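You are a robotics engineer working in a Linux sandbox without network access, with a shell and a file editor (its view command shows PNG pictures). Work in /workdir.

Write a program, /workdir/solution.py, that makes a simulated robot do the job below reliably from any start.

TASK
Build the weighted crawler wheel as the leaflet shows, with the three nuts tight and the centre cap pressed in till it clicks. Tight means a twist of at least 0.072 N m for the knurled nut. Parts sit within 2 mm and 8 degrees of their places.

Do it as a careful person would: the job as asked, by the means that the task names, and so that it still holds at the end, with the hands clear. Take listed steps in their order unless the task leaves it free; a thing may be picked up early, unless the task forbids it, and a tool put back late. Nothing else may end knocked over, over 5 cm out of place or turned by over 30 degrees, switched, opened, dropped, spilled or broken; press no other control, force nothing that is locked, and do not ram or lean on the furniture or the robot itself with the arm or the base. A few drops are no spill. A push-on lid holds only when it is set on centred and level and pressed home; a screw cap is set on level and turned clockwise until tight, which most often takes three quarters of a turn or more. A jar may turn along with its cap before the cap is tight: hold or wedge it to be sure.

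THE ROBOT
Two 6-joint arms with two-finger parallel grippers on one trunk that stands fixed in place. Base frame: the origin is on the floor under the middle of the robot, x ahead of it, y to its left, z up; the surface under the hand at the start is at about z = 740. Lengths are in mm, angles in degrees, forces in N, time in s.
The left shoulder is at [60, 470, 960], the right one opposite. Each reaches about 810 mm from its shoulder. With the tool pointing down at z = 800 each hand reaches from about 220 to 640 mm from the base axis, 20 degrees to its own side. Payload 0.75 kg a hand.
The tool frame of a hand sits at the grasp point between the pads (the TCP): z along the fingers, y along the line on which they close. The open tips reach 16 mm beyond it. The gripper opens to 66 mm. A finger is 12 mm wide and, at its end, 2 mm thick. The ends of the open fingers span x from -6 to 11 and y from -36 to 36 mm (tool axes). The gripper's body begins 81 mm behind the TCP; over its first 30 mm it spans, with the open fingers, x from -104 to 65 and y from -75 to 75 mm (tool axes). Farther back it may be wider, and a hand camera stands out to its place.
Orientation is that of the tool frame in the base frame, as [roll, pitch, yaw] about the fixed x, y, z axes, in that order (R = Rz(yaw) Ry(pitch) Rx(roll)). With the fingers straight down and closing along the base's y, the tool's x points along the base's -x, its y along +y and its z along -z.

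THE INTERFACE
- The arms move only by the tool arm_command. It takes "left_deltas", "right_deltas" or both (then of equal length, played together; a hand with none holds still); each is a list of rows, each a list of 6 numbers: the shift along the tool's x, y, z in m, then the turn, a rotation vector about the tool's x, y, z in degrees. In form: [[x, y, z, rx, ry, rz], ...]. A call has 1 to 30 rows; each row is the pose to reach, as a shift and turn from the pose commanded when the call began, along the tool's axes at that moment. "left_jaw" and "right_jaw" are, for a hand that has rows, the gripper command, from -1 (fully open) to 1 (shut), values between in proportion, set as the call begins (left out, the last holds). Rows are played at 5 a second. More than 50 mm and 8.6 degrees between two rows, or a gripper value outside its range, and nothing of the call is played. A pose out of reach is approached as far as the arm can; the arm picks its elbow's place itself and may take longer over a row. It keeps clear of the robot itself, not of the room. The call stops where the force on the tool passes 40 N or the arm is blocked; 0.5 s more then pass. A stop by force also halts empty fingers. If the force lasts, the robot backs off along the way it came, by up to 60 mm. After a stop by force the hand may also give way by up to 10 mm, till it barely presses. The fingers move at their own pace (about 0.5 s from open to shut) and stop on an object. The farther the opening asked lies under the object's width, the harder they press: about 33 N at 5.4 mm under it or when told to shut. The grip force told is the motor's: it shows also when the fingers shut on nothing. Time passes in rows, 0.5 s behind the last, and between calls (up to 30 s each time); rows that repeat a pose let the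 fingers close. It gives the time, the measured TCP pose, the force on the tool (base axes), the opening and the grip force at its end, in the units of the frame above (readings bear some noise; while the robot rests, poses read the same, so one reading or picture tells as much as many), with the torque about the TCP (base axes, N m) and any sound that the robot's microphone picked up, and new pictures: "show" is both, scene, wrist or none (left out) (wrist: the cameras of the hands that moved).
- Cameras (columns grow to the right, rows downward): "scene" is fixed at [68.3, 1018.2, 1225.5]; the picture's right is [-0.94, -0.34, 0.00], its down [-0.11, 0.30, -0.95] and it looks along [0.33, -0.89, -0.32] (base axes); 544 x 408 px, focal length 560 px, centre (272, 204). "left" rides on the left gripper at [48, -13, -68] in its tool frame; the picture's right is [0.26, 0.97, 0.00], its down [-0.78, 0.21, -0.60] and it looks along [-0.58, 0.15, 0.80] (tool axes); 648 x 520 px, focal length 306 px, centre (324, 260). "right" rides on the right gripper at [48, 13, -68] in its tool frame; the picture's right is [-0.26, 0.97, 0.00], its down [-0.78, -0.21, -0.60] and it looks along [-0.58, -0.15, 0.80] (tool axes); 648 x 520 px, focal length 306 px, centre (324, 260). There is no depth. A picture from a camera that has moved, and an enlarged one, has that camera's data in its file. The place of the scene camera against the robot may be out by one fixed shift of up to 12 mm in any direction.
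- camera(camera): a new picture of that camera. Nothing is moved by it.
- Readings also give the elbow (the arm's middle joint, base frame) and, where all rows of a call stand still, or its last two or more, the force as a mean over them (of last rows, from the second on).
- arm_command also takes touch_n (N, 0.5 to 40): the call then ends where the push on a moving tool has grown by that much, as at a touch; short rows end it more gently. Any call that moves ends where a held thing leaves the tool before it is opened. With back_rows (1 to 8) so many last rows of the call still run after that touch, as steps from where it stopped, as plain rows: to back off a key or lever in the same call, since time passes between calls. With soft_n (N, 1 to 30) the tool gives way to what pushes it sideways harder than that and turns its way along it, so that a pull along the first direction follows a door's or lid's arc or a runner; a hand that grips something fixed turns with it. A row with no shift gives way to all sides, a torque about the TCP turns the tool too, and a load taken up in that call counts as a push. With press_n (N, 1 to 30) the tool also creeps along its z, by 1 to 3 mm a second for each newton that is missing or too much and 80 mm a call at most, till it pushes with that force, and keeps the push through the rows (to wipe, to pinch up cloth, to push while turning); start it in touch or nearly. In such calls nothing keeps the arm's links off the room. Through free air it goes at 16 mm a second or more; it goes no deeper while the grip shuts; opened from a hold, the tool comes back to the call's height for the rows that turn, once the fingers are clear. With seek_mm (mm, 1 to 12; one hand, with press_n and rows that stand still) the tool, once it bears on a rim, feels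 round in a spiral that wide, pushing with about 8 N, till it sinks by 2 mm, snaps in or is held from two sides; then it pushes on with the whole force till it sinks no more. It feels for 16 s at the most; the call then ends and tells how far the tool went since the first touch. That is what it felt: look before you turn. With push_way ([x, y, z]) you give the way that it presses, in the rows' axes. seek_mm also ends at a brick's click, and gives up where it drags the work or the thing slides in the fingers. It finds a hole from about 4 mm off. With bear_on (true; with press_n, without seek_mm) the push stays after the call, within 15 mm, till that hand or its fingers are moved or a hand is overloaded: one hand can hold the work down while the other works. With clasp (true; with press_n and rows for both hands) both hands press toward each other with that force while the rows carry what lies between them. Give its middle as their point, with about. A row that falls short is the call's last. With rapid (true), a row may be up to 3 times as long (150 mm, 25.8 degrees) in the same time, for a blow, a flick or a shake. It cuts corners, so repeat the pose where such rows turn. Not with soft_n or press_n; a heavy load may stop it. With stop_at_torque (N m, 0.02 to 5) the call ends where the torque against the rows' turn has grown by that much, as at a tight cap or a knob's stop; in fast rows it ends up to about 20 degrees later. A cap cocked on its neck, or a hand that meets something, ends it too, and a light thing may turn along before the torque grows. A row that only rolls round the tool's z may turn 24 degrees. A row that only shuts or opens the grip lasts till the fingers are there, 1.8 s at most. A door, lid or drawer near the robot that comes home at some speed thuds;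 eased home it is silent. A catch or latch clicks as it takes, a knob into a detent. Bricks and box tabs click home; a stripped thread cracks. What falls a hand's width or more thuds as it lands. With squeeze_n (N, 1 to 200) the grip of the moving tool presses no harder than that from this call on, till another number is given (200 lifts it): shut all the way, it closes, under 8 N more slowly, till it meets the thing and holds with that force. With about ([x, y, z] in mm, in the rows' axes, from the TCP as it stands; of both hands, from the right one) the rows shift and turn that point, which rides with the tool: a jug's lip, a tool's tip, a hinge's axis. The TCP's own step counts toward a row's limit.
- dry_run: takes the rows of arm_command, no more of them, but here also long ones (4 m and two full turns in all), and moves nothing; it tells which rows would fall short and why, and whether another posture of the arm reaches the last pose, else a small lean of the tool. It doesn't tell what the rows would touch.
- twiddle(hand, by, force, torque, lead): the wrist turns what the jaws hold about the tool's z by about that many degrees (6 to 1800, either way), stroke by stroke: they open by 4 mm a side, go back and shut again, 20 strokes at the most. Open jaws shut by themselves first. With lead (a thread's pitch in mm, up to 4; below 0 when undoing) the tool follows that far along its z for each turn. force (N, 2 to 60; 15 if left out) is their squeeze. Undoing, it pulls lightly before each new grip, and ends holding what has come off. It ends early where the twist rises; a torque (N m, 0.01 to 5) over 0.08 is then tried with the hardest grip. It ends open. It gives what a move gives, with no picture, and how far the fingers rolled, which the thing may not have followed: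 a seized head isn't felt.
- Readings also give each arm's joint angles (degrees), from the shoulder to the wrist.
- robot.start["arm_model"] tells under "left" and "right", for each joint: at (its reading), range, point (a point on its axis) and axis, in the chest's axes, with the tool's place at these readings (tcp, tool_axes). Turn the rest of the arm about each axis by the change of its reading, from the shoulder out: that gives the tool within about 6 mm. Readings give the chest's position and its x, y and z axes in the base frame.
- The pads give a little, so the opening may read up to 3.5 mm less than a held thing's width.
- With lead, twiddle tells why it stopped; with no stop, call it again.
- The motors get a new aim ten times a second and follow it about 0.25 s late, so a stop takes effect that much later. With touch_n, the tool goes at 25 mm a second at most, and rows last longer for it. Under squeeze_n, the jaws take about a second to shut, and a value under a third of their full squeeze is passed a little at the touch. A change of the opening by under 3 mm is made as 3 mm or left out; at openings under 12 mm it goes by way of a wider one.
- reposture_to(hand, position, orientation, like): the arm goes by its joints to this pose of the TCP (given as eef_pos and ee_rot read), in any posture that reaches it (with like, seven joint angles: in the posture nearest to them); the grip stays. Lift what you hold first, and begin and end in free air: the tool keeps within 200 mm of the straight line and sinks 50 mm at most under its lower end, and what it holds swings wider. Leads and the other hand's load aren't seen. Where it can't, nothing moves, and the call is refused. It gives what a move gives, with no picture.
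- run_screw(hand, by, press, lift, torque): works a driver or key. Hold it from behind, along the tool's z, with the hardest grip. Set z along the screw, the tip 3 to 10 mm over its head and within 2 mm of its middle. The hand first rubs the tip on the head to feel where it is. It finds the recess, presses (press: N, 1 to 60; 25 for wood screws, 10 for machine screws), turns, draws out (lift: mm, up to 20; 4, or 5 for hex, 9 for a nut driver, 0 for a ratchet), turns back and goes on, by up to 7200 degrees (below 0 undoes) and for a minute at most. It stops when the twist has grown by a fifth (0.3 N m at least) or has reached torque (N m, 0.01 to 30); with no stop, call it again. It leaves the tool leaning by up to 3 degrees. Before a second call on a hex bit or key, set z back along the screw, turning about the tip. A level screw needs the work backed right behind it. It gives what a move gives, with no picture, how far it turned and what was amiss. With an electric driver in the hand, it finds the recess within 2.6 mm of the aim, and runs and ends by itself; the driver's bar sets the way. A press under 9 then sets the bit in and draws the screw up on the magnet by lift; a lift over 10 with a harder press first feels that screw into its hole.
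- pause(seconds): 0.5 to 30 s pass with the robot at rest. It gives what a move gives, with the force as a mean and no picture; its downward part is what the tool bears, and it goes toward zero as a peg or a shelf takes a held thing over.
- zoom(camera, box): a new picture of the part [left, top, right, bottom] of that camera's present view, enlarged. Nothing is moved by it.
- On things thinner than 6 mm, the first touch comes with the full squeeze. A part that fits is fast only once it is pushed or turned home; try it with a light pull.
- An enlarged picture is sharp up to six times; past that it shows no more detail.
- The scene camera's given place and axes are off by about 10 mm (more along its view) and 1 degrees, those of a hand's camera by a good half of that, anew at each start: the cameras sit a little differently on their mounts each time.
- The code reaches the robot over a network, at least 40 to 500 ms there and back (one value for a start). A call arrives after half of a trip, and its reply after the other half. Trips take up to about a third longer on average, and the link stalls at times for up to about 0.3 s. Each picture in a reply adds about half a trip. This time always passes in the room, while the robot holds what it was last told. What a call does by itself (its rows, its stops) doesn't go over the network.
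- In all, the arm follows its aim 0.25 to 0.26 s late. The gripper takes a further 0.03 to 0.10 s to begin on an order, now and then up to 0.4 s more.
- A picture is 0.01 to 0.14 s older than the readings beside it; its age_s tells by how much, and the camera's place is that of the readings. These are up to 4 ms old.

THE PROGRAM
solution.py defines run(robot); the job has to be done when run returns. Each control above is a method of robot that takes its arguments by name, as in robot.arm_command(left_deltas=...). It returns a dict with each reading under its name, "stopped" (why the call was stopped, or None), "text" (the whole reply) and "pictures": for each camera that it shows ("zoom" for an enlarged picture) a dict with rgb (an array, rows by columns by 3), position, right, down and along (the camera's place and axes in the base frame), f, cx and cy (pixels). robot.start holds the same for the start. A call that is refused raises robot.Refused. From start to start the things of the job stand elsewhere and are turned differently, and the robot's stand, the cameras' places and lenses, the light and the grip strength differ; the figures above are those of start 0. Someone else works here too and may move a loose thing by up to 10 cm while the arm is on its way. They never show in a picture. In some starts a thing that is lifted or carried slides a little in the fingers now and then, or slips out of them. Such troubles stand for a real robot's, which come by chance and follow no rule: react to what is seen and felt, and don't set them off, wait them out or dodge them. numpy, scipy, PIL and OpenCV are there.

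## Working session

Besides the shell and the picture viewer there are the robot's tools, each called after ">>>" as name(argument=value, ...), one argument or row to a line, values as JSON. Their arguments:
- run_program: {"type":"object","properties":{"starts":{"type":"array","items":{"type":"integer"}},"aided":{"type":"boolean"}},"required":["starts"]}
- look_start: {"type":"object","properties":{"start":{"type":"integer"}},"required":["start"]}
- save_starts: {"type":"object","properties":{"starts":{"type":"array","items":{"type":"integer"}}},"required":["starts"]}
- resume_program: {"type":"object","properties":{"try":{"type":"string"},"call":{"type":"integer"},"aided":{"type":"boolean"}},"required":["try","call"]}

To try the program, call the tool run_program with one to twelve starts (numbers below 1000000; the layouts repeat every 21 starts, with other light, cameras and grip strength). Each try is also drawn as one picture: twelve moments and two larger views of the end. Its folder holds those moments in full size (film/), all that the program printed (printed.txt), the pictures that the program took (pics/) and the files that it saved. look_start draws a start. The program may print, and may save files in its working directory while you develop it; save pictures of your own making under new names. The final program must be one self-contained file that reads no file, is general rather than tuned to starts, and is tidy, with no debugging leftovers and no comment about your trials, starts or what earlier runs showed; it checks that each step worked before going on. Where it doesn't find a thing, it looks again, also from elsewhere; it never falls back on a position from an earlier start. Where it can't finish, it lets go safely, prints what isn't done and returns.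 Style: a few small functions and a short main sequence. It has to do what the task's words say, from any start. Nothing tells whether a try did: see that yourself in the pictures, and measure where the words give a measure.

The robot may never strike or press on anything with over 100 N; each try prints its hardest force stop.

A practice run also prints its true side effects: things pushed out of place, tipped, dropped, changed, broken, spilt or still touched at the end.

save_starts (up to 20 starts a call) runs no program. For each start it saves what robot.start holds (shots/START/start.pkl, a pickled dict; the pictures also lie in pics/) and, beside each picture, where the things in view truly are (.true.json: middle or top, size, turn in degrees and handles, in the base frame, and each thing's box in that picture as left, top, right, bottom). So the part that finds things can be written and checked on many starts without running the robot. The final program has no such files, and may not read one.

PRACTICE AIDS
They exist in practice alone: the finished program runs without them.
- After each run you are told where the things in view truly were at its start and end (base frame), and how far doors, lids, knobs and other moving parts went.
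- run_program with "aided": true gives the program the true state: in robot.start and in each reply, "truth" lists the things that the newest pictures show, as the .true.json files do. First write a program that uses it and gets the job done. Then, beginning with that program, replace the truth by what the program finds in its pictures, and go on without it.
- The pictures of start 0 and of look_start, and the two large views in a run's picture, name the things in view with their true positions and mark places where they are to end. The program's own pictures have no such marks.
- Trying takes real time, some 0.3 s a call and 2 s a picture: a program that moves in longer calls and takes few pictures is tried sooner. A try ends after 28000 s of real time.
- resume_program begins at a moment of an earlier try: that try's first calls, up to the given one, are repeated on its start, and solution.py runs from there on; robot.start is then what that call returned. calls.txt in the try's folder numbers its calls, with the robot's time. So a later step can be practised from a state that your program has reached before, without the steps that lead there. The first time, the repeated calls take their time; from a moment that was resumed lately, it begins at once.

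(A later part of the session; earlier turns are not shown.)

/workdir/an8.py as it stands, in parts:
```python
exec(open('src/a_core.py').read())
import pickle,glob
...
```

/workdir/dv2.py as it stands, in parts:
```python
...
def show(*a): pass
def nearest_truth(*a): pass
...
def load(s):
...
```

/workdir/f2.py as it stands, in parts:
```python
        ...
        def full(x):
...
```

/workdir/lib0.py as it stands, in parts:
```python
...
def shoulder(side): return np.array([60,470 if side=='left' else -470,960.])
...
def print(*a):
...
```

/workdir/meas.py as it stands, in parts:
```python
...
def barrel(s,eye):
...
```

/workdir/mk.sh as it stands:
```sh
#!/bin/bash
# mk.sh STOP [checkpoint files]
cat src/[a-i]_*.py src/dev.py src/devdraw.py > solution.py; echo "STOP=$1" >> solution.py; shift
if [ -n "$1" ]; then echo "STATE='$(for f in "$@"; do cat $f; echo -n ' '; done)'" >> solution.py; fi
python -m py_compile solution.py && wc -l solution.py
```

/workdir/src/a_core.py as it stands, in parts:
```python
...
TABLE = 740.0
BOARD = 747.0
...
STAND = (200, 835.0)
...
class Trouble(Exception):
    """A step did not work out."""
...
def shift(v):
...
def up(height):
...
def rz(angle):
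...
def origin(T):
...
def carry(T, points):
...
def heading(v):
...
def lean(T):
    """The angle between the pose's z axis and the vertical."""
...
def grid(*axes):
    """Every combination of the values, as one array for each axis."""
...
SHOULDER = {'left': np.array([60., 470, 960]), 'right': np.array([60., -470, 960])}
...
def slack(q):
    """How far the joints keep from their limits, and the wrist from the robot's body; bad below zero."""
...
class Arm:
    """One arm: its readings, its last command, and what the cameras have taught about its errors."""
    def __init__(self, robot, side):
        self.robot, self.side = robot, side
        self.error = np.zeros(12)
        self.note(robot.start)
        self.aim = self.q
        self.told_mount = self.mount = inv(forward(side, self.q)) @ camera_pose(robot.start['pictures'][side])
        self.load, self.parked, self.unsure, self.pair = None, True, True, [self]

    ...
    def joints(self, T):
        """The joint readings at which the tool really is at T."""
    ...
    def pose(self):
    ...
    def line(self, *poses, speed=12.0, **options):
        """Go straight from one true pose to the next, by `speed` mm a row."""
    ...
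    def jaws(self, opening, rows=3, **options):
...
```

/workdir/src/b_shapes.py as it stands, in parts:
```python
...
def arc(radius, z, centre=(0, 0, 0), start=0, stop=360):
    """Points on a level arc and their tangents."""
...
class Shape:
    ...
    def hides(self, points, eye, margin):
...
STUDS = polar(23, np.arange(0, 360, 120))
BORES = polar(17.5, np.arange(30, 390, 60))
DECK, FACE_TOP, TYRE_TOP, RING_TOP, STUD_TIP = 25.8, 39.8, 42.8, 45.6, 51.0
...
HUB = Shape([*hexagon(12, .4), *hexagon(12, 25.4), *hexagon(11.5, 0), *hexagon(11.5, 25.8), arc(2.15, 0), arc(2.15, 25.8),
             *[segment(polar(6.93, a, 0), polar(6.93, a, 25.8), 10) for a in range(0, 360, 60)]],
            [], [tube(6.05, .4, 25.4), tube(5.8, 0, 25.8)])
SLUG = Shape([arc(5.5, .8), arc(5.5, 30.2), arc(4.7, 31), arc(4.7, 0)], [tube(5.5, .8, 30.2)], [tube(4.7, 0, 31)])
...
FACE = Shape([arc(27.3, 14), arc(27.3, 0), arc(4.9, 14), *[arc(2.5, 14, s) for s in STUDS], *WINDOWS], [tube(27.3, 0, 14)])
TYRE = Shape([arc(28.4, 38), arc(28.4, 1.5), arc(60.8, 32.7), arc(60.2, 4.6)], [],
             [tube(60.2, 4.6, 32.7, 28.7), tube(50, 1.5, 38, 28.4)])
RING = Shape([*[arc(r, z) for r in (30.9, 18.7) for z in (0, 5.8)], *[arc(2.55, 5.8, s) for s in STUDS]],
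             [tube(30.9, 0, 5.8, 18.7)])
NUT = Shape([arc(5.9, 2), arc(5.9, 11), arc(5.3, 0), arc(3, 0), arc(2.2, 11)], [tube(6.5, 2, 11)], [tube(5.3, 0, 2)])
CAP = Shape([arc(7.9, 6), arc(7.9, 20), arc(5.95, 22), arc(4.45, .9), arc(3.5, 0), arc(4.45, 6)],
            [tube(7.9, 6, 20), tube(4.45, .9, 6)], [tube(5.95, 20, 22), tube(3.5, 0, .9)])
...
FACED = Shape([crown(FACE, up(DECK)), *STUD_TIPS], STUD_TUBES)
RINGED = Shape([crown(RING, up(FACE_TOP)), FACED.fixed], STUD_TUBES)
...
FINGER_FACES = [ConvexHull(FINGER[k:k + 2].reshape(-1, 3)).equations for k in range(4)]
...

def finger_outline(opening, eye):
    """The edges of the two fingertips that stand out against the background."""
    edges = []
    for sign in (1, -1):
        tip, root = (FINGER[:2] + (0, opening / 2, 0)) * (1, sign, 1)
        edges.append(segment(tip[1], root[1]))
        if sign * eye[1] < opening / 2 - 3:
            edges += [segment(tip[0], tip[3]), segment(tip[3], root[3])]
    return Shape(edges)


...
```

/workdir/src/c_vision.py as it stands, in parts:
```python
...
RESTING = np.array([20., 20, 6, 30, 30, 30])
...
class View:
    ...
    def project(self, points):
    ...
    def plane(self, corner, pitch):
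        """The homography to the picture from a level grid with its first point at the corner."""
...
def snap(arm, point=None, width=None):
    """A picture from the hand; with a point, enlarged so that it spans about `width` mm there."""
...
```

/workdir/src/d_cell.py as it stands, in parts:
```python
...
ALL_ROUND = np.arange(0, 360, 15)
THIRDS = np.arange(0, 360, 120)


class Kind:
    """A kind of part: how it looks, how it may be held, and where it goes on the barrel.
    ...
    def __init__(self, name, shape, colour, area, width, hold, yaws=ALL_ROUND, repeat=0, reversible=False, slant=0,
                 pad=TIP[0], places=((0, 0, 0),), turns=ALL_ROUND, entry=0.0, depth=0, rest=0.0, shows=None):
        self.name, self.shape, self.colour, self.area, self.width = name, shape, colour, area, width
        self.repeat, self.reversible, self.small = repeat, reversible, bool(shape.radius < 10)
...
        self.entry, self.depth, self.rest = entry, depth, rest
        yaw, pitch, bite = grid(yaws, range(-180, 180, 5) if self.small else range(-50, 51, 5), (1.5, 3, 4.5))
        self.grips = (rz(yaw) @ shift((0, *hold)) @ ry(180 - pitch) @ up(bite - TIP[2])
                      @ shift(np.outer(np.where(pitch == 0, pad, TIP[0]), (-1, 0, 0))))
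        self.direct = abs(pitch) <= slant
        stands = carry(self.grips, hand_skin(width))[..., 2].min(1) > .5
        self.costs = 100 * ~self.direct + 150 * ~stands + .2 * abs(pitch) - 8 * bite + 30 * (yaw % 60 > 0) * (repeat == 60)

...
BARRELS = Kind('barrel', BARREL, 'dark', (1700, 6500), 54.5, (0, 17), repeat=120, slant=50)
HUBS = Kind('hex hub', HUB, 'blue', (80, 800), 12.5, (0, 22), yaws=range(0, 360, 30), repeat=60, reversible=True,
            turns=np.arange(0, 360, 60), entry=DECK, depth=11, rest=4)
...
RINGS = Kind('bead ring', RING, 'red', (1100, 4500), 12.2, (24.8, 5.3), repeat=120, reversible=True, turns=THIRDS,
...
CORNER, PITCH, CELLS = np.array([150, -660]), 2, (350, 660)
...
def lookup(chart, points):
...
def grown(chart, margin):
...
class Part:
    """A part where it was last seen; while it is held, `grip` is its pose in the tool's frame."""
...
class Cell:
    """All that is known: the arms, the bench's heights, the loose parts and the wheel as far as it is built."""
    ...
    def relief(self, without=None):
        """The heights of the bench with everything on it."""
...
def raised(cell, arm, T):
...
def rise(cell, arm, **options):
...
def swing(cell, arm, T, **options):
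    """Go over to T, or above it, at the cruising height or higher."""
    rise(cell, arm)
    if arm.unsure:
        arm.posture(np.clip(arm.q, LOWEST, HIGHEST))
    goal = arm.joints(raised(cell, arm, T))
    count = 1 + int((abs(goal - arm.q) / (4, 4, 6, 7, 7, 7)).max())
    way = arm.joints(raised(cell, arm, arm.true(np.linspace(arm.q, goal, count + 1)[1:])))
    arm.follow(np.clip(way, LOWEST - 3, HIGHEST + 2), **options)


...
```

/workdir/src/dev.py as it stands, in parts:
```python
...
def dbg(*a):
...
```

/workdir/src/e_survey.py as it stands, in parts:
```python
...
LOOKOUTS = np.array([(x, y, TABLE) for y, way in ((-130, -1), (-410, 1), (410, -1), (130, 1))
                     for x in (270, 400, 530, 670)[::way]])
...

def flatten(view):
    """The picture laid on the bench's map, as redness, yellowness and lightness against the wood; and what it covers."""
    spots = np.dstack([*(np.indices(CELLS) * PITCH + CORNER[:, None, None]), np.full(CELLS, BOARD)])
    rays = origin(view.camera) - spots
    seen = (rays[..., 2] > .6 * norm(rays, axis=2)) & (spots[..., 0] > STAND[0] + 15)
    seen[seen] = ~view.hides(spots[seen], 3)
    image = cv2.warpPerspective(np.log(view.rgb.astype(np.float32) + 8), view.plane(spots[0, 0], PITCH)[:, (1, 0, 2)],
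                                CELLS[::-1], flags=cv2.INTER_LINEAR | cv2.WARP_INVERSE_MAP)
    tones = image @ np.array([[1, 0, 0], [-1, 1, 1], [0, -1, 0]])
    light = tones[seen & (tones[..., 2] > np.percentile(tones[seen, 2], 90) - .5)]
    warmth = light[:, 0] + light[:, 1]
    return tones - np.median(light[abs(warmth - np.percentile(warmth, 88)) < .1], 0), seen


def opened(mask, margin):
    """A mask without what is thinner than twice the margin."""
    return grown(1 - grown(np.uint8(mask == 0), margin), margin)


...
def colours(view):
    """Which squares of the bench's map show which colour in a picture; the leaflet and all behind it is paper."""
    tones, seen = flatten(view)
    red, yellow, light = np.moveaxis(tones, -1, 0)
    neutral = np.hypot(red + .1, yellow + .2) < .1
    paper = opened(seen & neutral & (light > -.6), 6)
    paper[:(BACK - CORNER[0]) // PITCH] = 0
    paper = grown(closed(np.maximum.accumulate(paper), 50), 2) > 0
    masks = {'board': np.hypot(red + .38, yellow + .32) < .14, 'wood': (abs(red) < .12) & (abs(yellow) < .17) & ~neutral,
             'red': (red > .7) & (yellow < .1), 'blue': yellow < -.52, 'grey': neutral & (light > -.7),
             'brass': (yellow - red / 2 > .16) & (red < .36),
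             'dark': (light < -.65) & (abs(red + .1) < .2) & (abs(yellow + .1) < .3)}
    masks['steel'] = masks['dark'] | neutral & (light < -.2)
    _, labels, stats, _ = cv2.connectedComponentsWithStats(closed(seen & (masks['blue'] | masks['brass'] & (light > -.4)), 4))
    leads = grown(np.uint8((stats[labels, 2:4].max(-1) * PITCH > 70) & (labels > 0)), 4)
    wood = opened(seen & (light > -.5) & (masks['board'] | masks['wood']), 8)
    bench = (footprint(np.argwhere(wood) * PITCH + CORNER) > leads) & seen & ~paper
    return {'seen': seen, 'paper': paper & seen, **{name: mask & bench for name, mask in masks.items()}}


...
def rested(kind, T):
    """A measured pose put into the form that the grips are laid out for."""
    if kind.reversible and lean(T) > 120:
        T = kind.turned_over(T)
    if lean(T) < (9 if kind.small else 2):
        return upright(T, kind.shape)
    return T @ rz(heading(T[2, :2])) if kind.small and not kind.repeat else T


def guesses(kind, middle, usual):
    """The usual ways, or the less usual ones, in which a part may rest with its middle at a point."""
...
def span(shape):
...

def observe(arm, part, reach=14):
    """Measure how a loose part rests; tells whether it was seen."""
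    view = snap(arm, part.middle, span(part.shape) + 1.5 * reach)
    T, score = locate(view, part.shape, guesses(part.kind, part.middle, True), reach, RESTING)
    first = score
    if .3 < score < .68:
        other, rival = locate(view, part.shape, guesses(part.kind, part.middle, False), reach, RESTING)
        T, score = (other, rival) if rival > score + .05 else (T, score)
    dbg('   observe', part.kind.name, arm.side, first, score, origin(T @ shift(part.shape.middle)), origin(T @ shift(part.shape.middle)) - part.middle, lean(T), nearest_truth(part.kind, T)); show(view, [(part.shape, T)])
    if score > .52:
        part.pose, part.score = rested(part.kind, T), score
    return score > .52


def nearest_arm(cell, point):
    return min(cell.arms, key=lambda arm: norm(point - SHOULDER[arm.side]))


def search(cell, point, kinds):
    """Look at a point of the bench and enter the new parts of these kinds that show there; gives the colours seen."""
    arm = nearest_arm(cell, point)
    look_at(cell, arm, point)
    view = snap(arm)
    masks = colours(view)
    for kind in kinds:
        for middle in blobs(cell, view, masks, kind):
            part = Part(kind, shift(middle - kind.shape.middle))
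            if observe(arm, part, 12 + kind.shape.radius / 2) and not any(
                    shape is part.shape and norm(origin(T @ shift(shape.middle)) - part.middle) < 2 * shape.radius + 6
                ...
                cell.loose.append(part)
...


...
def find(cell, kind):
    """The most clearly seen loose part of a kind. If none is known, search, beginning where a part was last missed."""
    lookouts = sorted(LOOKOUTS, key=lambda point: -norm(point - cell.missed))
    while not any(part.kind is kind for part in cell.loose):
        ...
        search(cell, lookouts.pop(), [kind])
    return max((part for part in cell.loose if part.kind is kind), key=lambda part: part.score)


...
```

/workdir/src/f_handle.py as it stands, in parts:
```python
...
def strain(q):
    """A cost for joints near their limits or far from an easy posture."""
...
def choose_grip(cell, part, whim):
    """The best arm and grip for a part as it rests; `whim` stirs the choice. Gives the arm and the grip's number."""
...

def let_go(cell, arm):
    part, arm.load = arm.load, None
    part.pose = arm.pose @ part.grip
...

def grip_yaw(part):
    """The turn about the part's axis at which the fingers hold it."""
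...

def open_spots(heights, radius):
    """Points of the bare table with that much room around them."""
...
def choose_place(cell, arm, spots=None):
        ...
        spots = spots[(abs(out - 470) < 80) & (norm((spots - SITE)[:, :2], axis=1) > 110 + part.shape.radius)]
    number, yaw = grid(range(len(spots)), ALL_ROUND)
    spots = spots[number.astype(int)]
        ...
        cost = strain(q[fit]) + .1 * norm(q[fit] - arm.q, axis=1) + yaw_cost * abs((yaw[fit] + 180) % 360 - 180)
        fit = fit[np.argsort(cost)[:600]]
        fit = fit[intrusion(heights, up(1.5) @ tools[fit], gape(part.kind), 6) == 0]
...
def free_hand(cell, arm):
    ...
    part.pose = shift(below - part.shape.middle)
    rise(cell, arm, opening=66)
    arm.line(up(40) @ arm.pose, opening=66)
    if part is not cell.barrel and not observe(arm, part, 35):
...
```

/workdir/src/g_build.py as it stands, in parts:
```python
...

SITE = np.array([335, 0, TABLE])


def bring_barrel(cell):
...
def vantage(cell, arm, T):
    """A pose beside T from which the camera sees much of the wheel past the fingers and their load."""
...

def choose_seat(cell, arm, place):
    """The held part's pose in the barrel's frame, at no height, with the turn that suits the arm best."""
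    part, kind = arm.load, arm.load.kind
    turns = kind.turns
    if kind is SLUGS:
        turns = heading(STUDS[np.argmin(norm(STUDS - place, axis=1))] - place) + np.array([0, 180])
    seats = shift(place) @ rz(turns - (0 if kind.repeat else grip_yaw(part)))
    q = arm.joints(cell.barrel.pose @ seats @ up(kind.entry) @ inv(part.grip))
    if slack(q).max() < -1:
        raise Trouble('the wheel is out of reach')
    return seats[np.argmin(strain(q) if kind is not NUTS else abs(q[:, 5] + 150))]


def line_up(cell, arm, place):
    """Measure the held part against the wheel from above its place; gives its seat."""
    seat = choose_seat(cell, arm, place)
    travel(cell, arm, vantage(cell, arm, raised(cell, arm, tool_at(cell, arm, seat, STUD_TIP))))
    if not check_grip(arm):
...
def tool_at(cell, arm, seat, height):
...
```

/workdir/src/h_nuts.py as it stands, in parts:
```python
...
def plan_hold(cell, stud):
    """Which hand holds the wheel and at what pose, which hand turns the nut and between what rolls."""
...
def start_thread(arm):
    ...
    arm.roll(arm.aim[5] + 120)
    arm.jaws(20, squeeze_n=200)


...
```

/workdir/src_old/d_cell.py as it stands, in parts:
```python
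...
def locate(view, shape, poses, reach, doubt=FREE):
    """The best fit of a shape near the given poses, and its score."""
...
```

```bash
cd /workdir && grep -h "sits\|peck\|  over\|deep" runs/029_start{87,89,92,97,99,101}/dbg.txt | cut -c1-170; python - <<'E'
def sub(f,a,b,n=1):
    s=open('src/'+f).read()
    assert s.count(a)>=1,(f,a)
    open('src/'+f,'w').write(s.replace(a,b) if n==0 else s.replace(a,b,n))
def between(f,a,b,new):
    s=open('src/'+f).read(); i=s.index(a); j=s.index(b,i) if b else len(s)
    open('src/'+f,'w').write(s[:i]+new+s[j:])
open('ed.py','w').write('''def sub(f,a,b,n=1):
    s=open('src/'+f).read()
    assert s.count(a)>=1,(f,a)
    open('src/'+f,'w').write(s.replace(a,b) if n==0 else s.replace(a,b,n))
def between(f,a,b,new):
    s=open('src/'+f).read(); i=s.index(a); j=s.index(b,i) if b else len(s)
    open('src/'+f,'w').write(s[:i]+new+s[j:])
''')
sub('b_shapes.py','def finger_outline','''def off_fingers(points, opening):
    """About how far the nearest of some points, in the tool's frame, keeps from the fingers."""
    points = np.where((0, 1, 0), abs(points) - opening / 2, points)
    return np.min([(points @ faces[:, :3].T + faces[:, 3]).max(-1) for faces in FINGER_FACES], (0, -1))


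def finger_outline''')
sub('d_cell.py',"places=((0, 0, 0),), turns=ALL_ROUND, entry","places=((0, 0, 0),), entry")
sub('d_cell.py',"self.places, self.turns, self.shows = np.array(places, float), turns, shows","self.places, self.shows = np.array(places, float), shows")
between('d_cell.py',"HUBS = Kind","BY_SIZE",'''HUBS = Kind('hex hub', HUB, 'blue', (80, 800), 12.5, (0, 23), yaws=range(0, 360, 30), repeat=60, reversible=True,
            entry=DECK, depth=7, rest=4)
SLUGS = Kind('brass slug', SLUG, 'brass', (60, 900), 11, (0, 27), reversible=True, places=BORES,
             entry=DECK, depth=10, rest=3.5)
FACES = Kind('spoked face', FACE, 'grey', (1200, 4500), 54.6, (0, 9.5), repeat=120,
             entry=STUD_TIP, depth=20, rest=DECK, shows=FACED)
TYRES = Kind('tyre', TYRE, 'dark', (6500, 28000), 32, (44.4, 31), entry=38, depth=21, rest=1)
RINGS = Kind('bead ring', RING, 'red', (1100, 4500), 12.2, (24.8, 5.3), repeat=120, reversible=True,
             yaws=np.add.outer(THIRDS, (-60, -45, -30, -15, 0)).ravel(), entry=STUD_TIP, depth=8, rest=FACE_TOP, shows=RINGED)
NUTS = Kind('knurled nut', NUT, 'steel', (90, 600), 13, (0, 7.5), pad=0, places=STUDS, entry=STUD_TIP, rest=49.6)
CAPS = Kind('centre cap', CAP, 'red', (110, 800), 15.8, (0, 20), entry=FACE_TOP, rest=FACE_TOP - 6)
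''')
sub('a_core.py',"self.error = np.zeros(12)\n","self.error, self.wood = np.zeros(12), np.zeros(3)\n")
between('e_survey.py',"def flatten","def opened",'''def tones(rgb):
    """Redness, yellowness and lightness."""
    return np.log(np.float32(rgb) + 8) @ np.array([[1, 0, 0], [-1, 1, 1], [0, -1, 0]], np.float32)


def flatten(view):
    """The picture's tones laid on the bench's map, against those of the wood, which the arm keeps; and what it covers."""
    spots = np.dstack([*(np.indices(CELLS) * PITCH + CORNER[:, None, None]), np.full(CELLS, BOARD)])
    rays = origin(view.camera) - spots
    seen = (rays[..., 2] > .6 * norm(rays, axis=2)) & (spots[..., 0] > STAND[0] + 15)
    seen[seen] = ~view.hides(spots[seen], 3)
    flat = cv2.warpPerspective(tones(view.rgb), view.plane(spots[0, 0], PITCH)[:, (1, 0, 2)], CELLS[::-1],
                               flags=cv2.INTER_LINEAR | cv2.WARP_INVERSE_MAP)
    light = flat[seen & (flat[..., 2] > np.percentile(flat[seen, 2], 90) - .5)]
    warmth = light[:, 0] + light[:, 1]
    view.arm.wood = np.median(light[abs(warmth - np.percentile(warmth, 88)) < .1], 0)
    return flat - view.arm.wood, seen


''')
sub('e_survey.py',"    tones, seen = flatten(view)\n    red, yellow, light = np.moveaxis(tones, -1, 0)","    flat, seen = flatten(view)\n    red, yellow, light = np.moveaxis(flat, -1, 0)")
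sub('e_survey.py',"lean(T) < (9 if","lean(T) < (18 if")
between('e_survey.py',"def observe","def nearest_arm",'''def steely(view, T):
    """Tells whether the picture is the colour of steel where a nut at T would be."""
    inside = cv2.fillConvexPoly(np.uint8(0 * view.rgb[..., 0]), cv2.convexHull(np.int32(view.project(carry(T, NUT.skin)))), 1)
    return inside.any() and norm((np.median(tones(view.rgb[inside > 0]), 0) - view.arm.wood)[:2] - (-.06, -.16)) < .125


def observe(arm, part, reach=14, bar=.55):
    """Measure how a loose part rests; tells whether it was seen with a score over the bar."""
    view = snap(arm, part.middle, span(part.shape) + 1.5 * reach)
    T, score = locate(view, part.shape, guesses(part.kind, part.middle, True), reach, RESTING)
    first = score
    if .3 < score < .7:
        other, rival = locate(view, part.shape, guesses(part.kind, part.middle, False), reach, RESTING)
        T, score = (other, rival) if rival > max(score + .05, .7 * part.kind.small) else (T, score)
    seen = score > bar and (part.kind is not NUTS or steely(view, T))
    dbg('   observe', part.kind.name, arm.side, first, score if seen else -score, origin(T @ shift(part.shape.middle)), origin(T @ shift(part.shape.middle)) - part.middle, lean(T), nearest_truth(part.kind, T)); show(view, [(part.shape, T)])
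    if seen:
        part.pose, part.score = rested(part.kind, T), score
    return seen


''')
sub('e_survey.py',"def search(cell, point, kinds):","def search(cell, point, kinds, bar=.69):")
sub('e_survey.py',"observe(arm, part, 12 + kind.shape.radius / 2) and not any(","observe(arm, part, 12 + kind.shape.radius / 2, bar if kind.small else .55) and not any(")
between('e_survey.py',"    lookouts = sorted(","    return max((part",'''    looks = product((.69, .6), sorted(LOOKOUTS, key=lambda point: norm(point - cell.missed)))
    while not any(part.kind is kind for part in cell.loose):
        bar, point = next(looks, (None, None))
        if not bar:
            raise Trouble(f'no {kind.name} is to be seen')
        search(cell, point, [kind], bar)
''')
between('f_handle.py',"def let_go","def grip_yaw",'''def let_go(cell, arm, gap):
    """Open the fingers by that much more than the part's width, and rise."""
    part, arm.load = arm.load, None
    part.pose = arm.pose @ part.grip
    arm.jaws(min(66, part.kind.width + gap), squeeze_n=200)
    dbg('   opened', arm.opening)
    arm.line(up(5) @ arm.pose, up(12) @ arm.pose, raised(cell, arm, up(30) @ arm.pose))


''')
sub('f_handle.py',"    let_go(cell, arm)\n","    let_go(cell, arm, 7)\n")
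between('f_handle.py',"def open_spots","    number, yaw = grid",'''def open_spots(heights, arm):
    """Points of the bare table, away from the site and at an easy reach, with room for the held part."""
    x, y = grid(range(260, 520, 12), range(-480, 481, 12))
    spots, radius = np.c_[x, y, 0 * x + TABLE], arm.load.shape.radius
    unease = abs(norm((spots - SHOULDER[arm.side])[:, :2], axis=1) - 450)
    for margin in (25, 8):
        free = ((lookup(grown(heights, radius + margin), spots) < TABLE + 1) & (unease < 170)
                & (norm((spots - SITE)[:, :2], axis=1) > 85 + margin + radius))
        if free.any():
            return spots[free][np.argsort(unease[free])[:200]]
    raise Trouble(f'there is no room to put the {arm.load.kind.name} down')


def choose_place(cell, arm, spots=None):
    """Where to put the held part: upright if the grip allows, else lying with its foot away from the shoulder."""
    part, heights = arm.load, cell.relief(without=arm.load)
    spots = open_spots(heights, arm) if spots is None else spots
''')
sub('f_handle.py',"    rise(cell, arm, opening=66)\n","    rise(cell, arm)\n")
between('g_build.py',"def choose_seat","def line_up",'''def choose_seat(cell, arm, place):
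    """The held part's pose in the barrel's frame, at no height, with the turn that suits the arm best
    and keeps the opening fingers off the studs and nuts."""
    part, kind = arm.load, arm.load.kind
    seats = shift(place) @ rz(np.arange(0, 360, kind.repeat or 15) - (0 if kind.repeat else grip_yaw(part)))
    q = arm.joints(tool_at(cell, arm, seats, kind.entry))
    if slack(q).max() < -1:
        raise Trouble('the wheel is out of reach')
    tall = (6.5, RING_TOP + 11) if kind is CAPS else (2, STUD_TIP)
    tops = np.vstack([arc(*tall, stud)[:, :3] for stud in STUDS])
    room = off_fingers(carry(part.grip @ inv(seats @ up(kind.entry - (kind.depth or 6))), tops), kind.width + GAP)
    cost = abs(q[:, 5] + 150) if kind is NUTS else strain(q) - 10 * np.minimum(room, 4)
    dbg('   seat', room[np.argmin(cost + 1000 * (slack(q) < -1))], room.max())
    return seats[np.argmin(cost + 1000 * (slack(q) < -1))]


''')
sub('g_build.py',"SITE = np.array([335, 0, TABLE])\n","SITE = np.array([335, 0, TABLE])\nGAP = 4.5  # how much wider than a part the fingers open among the studs\n")
sub('h_nuts.py',"    arm.jaws(20, squeeze_n=200)\n","")
sub('i_main.py',"let_go(cell, arm)","let_go(cell, arm, GAP)")
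sub('d_cell.py',"THIRDS = np.arange(0, 360, 120)\n","")
sub('d_cell.py',"np.add.outer(THIRDS, (","np.add.outer((0, 120, 240), (")
E
./mk.sh 99
```

```text
[194 378s c24]    over [ 0.01 -0.7  30.4 ]
[195 380s c24]    peck [-0.91 -0.2  21.01] [-1.7, 5.6, -2.3]
[196 382s c24]    deep [-0.83  0.25 15.18]
[200 386s c24]    sits hex hub 0.83 0.14 740.77 0.36 T [333.0, 2.0, 757.0] d2 tilt 180 yaw 135.0
[211 408s c25]    over [-0.5  -1.97 28.08]
[212 411s c25]    peck [-0.17  0.37 21.37] [7.6, -14.0, -2.1]
[213 412s c25]    deep [-0.88  0.06 14.74]
[217 417s c26]    sits brass slug 0.89 0.45 740.92 0.24 T [345.0, -11.0, 759.0] d3 tilt 0 yaw 27.0
[180 377s c22]    over [-1.47 -1.02 30.74]
[181 379s c22]    peck [-0.44  0.08 19.99] [0.4, 1.2, -2.6]
[182 381s c22]    deep [-0.46  0.   16.26]
[186 386s c22]    sits hex hub 0.80 0.28 741.38 0.60 T [339.0, -1.0, 757.0] d5 tilt 0 yaw -90.0
[197 406s c23]    over [ 0.78 -1.42 29.16]
[198 408s c23]    peck [-0.25 -0.71 20.48] [2.4, -6.0, -1.5]
[199 410s c23]    deep [ 0.08 -0.8  15.67]
[203 416s c23]    sits brass slug 0.86 0.32 741.27 0.61 T [324.0, 7.0, 759.0] d4 tilt 0 yaw -128.0
[166 326s c22]    over [-0.79 -0.4  28.99]
[167 328s c22]    peck [-0.26 -0.09 21.14] [-4.4, 7.9, -0.7]
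[168 330s c22]    deep [-1.26  0.19 13.69]
[172 335s c22]    sits hex hub 0.78 0.31 740.15 0.31 T [337.0, 7.0, 757.0] d3 tilt 0 yaw -88.0
[184 362s c23]    over [ 0.25 -0.64 30.85]
[185 365s c23]    peck [ 0.02 -0.06 21.39] [-0.5, 2.0, -1.2]
[186 366s c23]    deep [ 0.72 -1.65 12.54]
[190 371s c24]    sits brass slug 0.87 0.45 740.26 0.34 T [320.0, 18.0, 759.0] d3 tilt 0 yaw 153.0
[169 358s c22]    over [ 0.5   0.94 29.63]
[170 360s c22]    peck [ 0.01  0.77 22.31] [-6.2, 9.7, -0.8]
[171 362s c22]    deep [ 1.03  0.22 13.93]
[175 367s c22]    sits hex hub 0.84 0.38 740.55 0.39 T [335.0, -1.0, 757.0] d2 tilt 0 yaw -122.0
[199 412s c24]    over [-1.58  0.42 29.68]
[200 415s c24]    peck [-0.66 -0.3  21.46] [1.1, -3.1, -0.9]
[201 417s c24]    deep [-0.71  0.89 14.18]
[205 422s c24]    sits brass slug 0.90 0.32 740.70 0.48 T [343.0, 15.0, 759.0] d2 tilt 0 yaw 57.0
[166 386s c26]    over [ 0.85  0.13 29.6 ]
[167 389s c26]    peck [ 0.21  0.08 21.38] [-0.5, -0.6, -0.8]
[168 391s c26]    deep [-0.24 -0.09 14.05]
[172 397s c26]    sits hex hub 0.77 0.51 740.17 0.47 T [331.0, 0.0, 757.0] d5 tilt 0 yaw -121.0
[185 427s c27]    over [-0.45  1.4  31.06]
[186 430s c27]    peck [-0.28  0.67 20.46] [-1.4, -2.1, -1.7]
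[187 432s c27]    deep [-0.53  0.65 14.45]
[191 438s c27]    sits brass slug 0.90 0.42 740.27 0.12 T [340.0, 15.0, 759.0] d6 tilt 0 yaw 168.0
[170 327s c24]    over [-0.71 -0.06 30.18]
[171 329s c24]    peck [ 0.34 -0.12 20.44] [5.1, -8.6, -0.9]
[172 331s c24]    deep [-0.43 -0.39 13.47]
[176 336s c24]    sits hex hub 0.82 0.12 739.50 0.40 T [327.0, 2.0, 757.0] d8 tilt 0 yaw -44.0
[187 357s c25]    over [-1.02  0.52 28.8 ]
[188 360s c25]    peck [-0.79  0.23 21.03] [-0.6, -0.8, -2.0]
[189 362s c25]    deep [-0.55  0.41 13.13]
[193 367s c26]    sits brass slug 0.95 0.27 739.59 0.50 T [340.0, -11.0, 759.0] d8 tilt 0 yaw -134.0
1607 solution.py
```

```bash
cd /workdir && cat >> dv2.py <<'E'
import base64,zlib
KINDS={k:v for k,v in list(globals().items()) if isinstance(v,Kind)}
def restore(f):
    st=pickle.loads(zlib.decompress(base64.b64decode(open(glob.glob(f)[0]).read()))); c=Cell.__new__(Cell)
    def P(x):
        if x is None: return None
        p=Part(KINDS[x[0]],x[1]); p.grip=x[2]; p.score=x[3]; return p
    c.__dict__.update(st['rest']); c.ground=st['ground']; c.barrel=P(st['barrel']); c.loose=[P(x) for x in st['loose']]; c.fitted=[(KINDS[k],T) for k,T in st['fitted']]; c.arms=[]
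    for d in st['arms']:
        a=Arm.__new__(Arm); a.__dict__.update(d); a.load=None; c.arms.append(a); a.pair=c.arms
    return c
E
cat > q11.py <<'E'
exec(open('dv2.py').read())
def dbg(*a): print('     ',*a)
for s in (86,96):
    c=restore(f'runs/029_start{s}/ck_*_s2.txt'); c.loose=[p for p in c.loose if p.score>.74 or not p.kind.small]
    p=[p for p in c.loose if p.kind is TYRES][0]; t=time.time()
    a,n=choose_grip(c,p,0); p.grip=inv(TYRES.grips[n]); a.load=p; print(origin(choose_place(c,a)),time.time()-t); a.load=None
c=restore('runs/029_start89/ck_*_s5.txt')
for k in(HUBS,SLUGS,FACES,TYRES,RINGS,NUTS,CAPS):
    for a in c.arms:
        p=Part(k,np.eye(4)); n=np.argmin(k.costs); p.grip=inv(k.grips[n]); a.load=p; a.opening=k.width-1
        for pl in k.places[:2]:
            t=time.time(); seat=choose_seat(c,a,pl); T=raised(c,a,tool_at(c,a,seat,STUD_TIP)); V=vantage(c,a,T); print(k.name,a.side,a.joints(T),origin(inv(T)@V),'%.1f'%(time.time()-t))
        a.load=None
    for pl in k.places: c.fitted.append((k,shift(pl)@up(k.rest)))
c.fitted.pop(); c.loose=[]
def dbg(*a): print('     ',*a) if a[0]=='hold' else None
for yaw in range(0,120,15):
    c.barrel.pose=shift(SITE)@rz(yaw)
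    for s in STUDS: 
        try: plan_hold(c,s)
        except Trouble as e: print(e)
E
python q11.py 2>&1 | sed -E 's/([0-9]\.[0-9]{2})[0-9]+/\1/g'
```

```text
      grip for tyre right -33.81 direct True tilt 0.0 [56.29 35.93 92.85 -0.4  51.61 -2.13]
[ 392. -456.  740.] 0.16
      grip for tyre left -34.64 direct True tilt 0.0 [-50.73  57.52  50.41  -0.7   69.27  -6.56]
[416. 432. 740.] 0.15
         seat 2.25 2.25
hex hub left [-59.09  46.96  58.94  -1.68  72.77 -57.71] [-10.   0.   0.] 0.2
         seat 2.25 2.25
hex hub right [ 60.    47.12  59.06  -0.97  73.63 -55.75] [-10.  -0.   0.] 0.2
         seat 6.33 6.33
brass slug left [-60.62  43.34  64.93  -1.69  70.36  45.77] [-10.  -0.   0.] 0.2
         seat 4.55 6.33
brass slug left [-61.25  47.11  57.85  -1.67  73.69   0.11] [0. 0. 0.] 0.2
         seat 4.55 6.33
brass slug right [61.48 47.38 57.8  -0.96 74.64  5.73] [-0. -0.  0.] 0.2
         seat 6.33 6.33
brass slug right [ 60.88  43.53  65.06  -0.96  71.22 -39.88] [-10.  -0.   0.] 0.2
         seat 9.05 9.05
spoked face left [-59.1   47.95  59.7   -1.69  71.02 -57.71] [-30.  30.   0.] 0.1
         seat 9.05 9.05
spoked face right [ 60.01  48.06  59.91  -0.97  71.84 -55.75] [-20. -30.   0.] 0.1
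         seat 6.25 9.68
tyre left [-54.74  44.78  61.75  -1.69  72.18  -8.36] [10. 15.  0.] 0.2
         seat 6.25 9.68
tyre right [64.31 44.7  62.22 -0.93 72.88 -6.46] [-10. -75.   0.] 0.2
         seat 2.62 2.62
bead ring left [-56.86  48.95  58.66  -1.69  71.08   4.53] [-20. -45.   0.] 0.2
         seat 2.62 2.62
bead ring right [62.25 48.93 59.07 -0.95 71.8   6.49] [-30. -30.   0.] 0.1
         seat 7.04 7.04
knurled nut left [ -59.4    42.75   70.03   -1.71   65.85 -147.95] [-0.  0.  0.] 0.2
         seat 7.04 7.04
knurled nut left [ -61.51   50.47   55.3    -1.68   72.88 -150.14] [-30.  15.   0.] 0.2
         seat 7.04 7.04
knurled nut right [  61.71   50.69   55.3    -0.96   73.83 -144.04] [-10.   0.   0.] 0.2
         seat 7.04 7.04
knurled nut right [  59.65   42.81   70.38   -0.97   66.61 -146.11] [0. 0. 0.] 0.2
         seat 1.13 1.16
centre cap left [-59.24  47.5   58.51  -1.68  72.66 -27.86] [-10.  -0.   0.] 0.2
         seat 1.16 1.16
centre cap right [59.47 47.67 58.62 -0.98 73.52 33.72] [-10.   0.  -0.] 0.2
      hold 180.0 2 -119.57 right -160 -10 [  42.28   40.94  115.58  115.03   54.53 -138.11] 68.0 -84.99 r 38.99
      hold -60.00 173 320.42 right -160 150 [  35.2    54.12   84.98   80.43   72.3  -132.76] 72.00 -59.99 r 24.00
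      hold 59.99 145 315.96 left -160 150 [-35.34  58.27  74.85 -74.76  80.34 134.1 ] 72.00 49.99 r 23.99
      hold -165.0 14 -100.91 right -160 10 [ 46.95  37.55 122.31 137.27  46.96 -71.08] 64.0 -100.00 r 39.0
      hold -44.99 146 320.55 right -160 150 [  35.23   58.85   73.89   72.19   80.47 -127.93] 72.00 -49.99 r 23.99
      hold 74.99 145 314.66 left -160 150 [ -36.87   47.98  100.09 -100.25   62.84  148.43] 72.00 74.99 r 24.00
      hold -150.00 26 115.88 right -160 0 [  45.16   42.8   115.37  125.97   56.57 -157.64] 72.00 -90.00 r 23.99
      hold -29.99 115 320.26 right -160 150 [  35.2    59.84   71.62   71.99   80.86 -126.69] 72.00 -50.00 r 23.99
      hold 90.0 127 313.23 left -160 150 [ -37.29   47.46  101.49 -101.07   62.78  149.45] 72.00 75.0 r 24.00
      hold -135.00 49 133.29 right -160 0 [  41.11   43.91  111.94  115.26   58.34 -153.12] 72.00 -85.0 r 24.00
      hold -15.00 81 161.17 right -10 150 [  35.35   60.86   69.32   71.91   81.13 -125.41] 72.00 -50.00 r 23.99
      hold 105.00 96 308.71 left -160 150 [ -39.56   44.86  108.82 -115.33   58.71  156.54] 72.00 84.99 r 24.00
      hold -120.00 76 246.38 right -160 150 [  46.39   41.5   119.74  139.67   55.91 -163.47] 72.00 -100.00 r 24.00
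      hold -2.39e-14 62 122.27 left -160 -10 [-36.15  60.29  66.77 -71.15  79.08 112.49] 68.0 49.99 r 23.99
      hold 119.99 61 138.77 left 0 150 [ -40.19   44.48  109.93 -116.38   58.78  157.45] 72.00 84.99 r 23.99
      hold -105.00 112 309.76 right -160 150 [  39.66   44.54  110.04  113.11   58.35 -151.49] 72.00 -84.99 r 23.99
      hold 15.00 70 129.20 left -160 -10 [-35.84  59.31  68.94 -71.18  78.9  113.72] 68.0 50.00 r 24.00
      hold 135.00 36 122.24 left 0 150 [ -41.     44.22  110.72 -117.48   58.71  158.18] 72.00 85.0 r 24.00
      hold -90.0 149 314.83 right -160 150 [  36.11   49.57   96.28   91.47   65.3  -139.6 ] 72.00 -69.99 r 24.0
      hold 29.99 101 126.32 left -160 -30 [-35.35  56.08  79.96 -82.18  72.83 135.46] 72.00 59.99 r 24.00
      hold 150.0 23 104.83 left 0 150 [ -45.06   43.12  114.14 -128.19   56.94  162.7 ] 72.00 89.99 r 24.00
      hold -74.99 170 319.47 right -160 150 [  35.1    56.82   78.6    75.9    76.39 -129.66] 72.00 -54.99 r 24.00
      hold 44.99 122 319.49 left -160 150 [-35.13  59.18  72.75 -74.44  80.82 132.98] 72.00 49.99 r 23.99
      hold 164.99 8 -118.23 left 0 150 [-37.34  45.38 102.82 -93.86  61.82 162.2 ] 68.0 69.99 r 39.00
```

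```bash
cd /workdir && python - <<'E'
exec(open('ed.py').read())
sub('f_handle.py',"range(-480, 481, 12))","range(-420, 421, 12))")
sub('f_handle.py',"& (unease < 170)\n","& (unease < 170) & (abs(y) < 420 - radius)\n")
sub('f_handle.py',"        fit = fit[np.argsort(cost)[:600]]","        if part.kind is BARRELS:  # a stud that points away from the robot would leave no good hold for its nut\n            cost += 2 * np.maximum(15, abs(heading(poses[fit, :, 0]) % 120 - 60))\n        fit = fit[np.argsort(cost)[:600]]")
E
cat > q11.py <<'E'
exec(open('dv2.py').read())
for s in (86,96):
    c=restore(f'runs/029_start{s}/ck_*_s2.txt'); c.loose=[p for p in c.loose if p.score>.74 or not p.kind.small]
    p=[p for p in c.loose if p.kind is TYRES][0]; t=time.time()
    a,n=choose_grip(c,p,0); p.grip=inv(TYRES.grips[n]); a.load=p; print(origin(choose_place(c,a)),time.time()-t); a.load=None
for s in (85,87,88,89,92,93,97,99,101,103):
    c=restore(f'runs/029_start{s}/ck_*_s2.txt'); c.loose=[p for p in c.loose if (p.score>.74 or not p.kind.small) and norm((p.middle-SITE)[:2])>p.shape.radius+75]
    p=c.barrel; a,n=choose_grip(c,p,0); p.grip=inv(BARRELS.grips[n]); a.load=p; a.q=a.joints(p.pose@BARRELS.grips[n]); T=choose_place(c,a,SITE[None]); print(s,a.side,heading(T[:,0])%120,a.q,a.joints(T@inv(p.grip)))
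E
python q11.py 2>&1 | sed -E 's/([0-9]\.[0-9]{2})[0-9]+/\1/g'; ./mk.sh 99
```

```text
[ 320. -348.  740.] 0.17
Traceback (most recent call last):
  File "/workdir/q11.py", line 5, in <module>
    a,n=choose_grip(c,p,0); p.grip=inv(TYRES.grips[n]); a.load=p; print(origin(choose_place(c,a)),time.time()-t); a.load=None
                                                                               ~~~~~~~~~~~~^^^^^
  File "<string>", line 138, in choose_place
  File "<string>", line 132, in open_spots
Trouble: there is no room to put the tyre down
1609 solution.py
```

```bash
cd /workdir && ls && wc -l src/*.py && cat mk.sh
```

```text
__pycache__
an1.py
an2.py
an3.py
an4.py
an5.py
an6.py
an7.py
an8.py
barrelobs.pkl
ctl.pkl
dv.py
dv2.py
ed.py
f0.py
f1.py
f2.py
fingerfit.pkl
fingerpics.pkl
kin.py
lib0.py
m1.py
m2.py
m3.py
meas.py
mk.sh
mo.sh
mont.py
o1.py
o2.py
o3.py
o4.py
o5.py
off.py
off2.py
pics
q1.py
q10.py
q11.py
q2.py
q3.py
q4.py
q5.py
q6.py
q7.py
q8.py
q9.py
rf.py
rf2.py
rows.pkl
runs
s0.py
shots
solution.py
src
src_ctx4
src_old
st1.py
st2.py
start0
surveypics.pkl
t1.py
t2.py
t3.py
t4.py
t5.py
t6.py
tab.py
tones.pkl
v
  262 src/a_core.py
  152 src/b_shapes.py
  151 src/c_vision.py
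  239 src/d_cell.py
   54 src/dev.py
   11 src/devdraw.py
  196 src/e_survey.py
  191 src/f_handle.py
  138 src/g_build.py
  142 src/h_nuts.py
   72 src/i_main.py
 1608 total
#!/bin/bash
# mk.sh STOP [checkpoint files]
cat src/[a-i]_*.py src/dev.py src/devdraw.py > solution.py; echo "STOP=$1" >> solution.py; shift
if [ -n "$1" ]; then echo "STATE='$(for f in "$@"; do cat $f; echo -n ' '; done)'" >> solution.py; fi
python -m py_compile solution.py && wc -l solution.py
```

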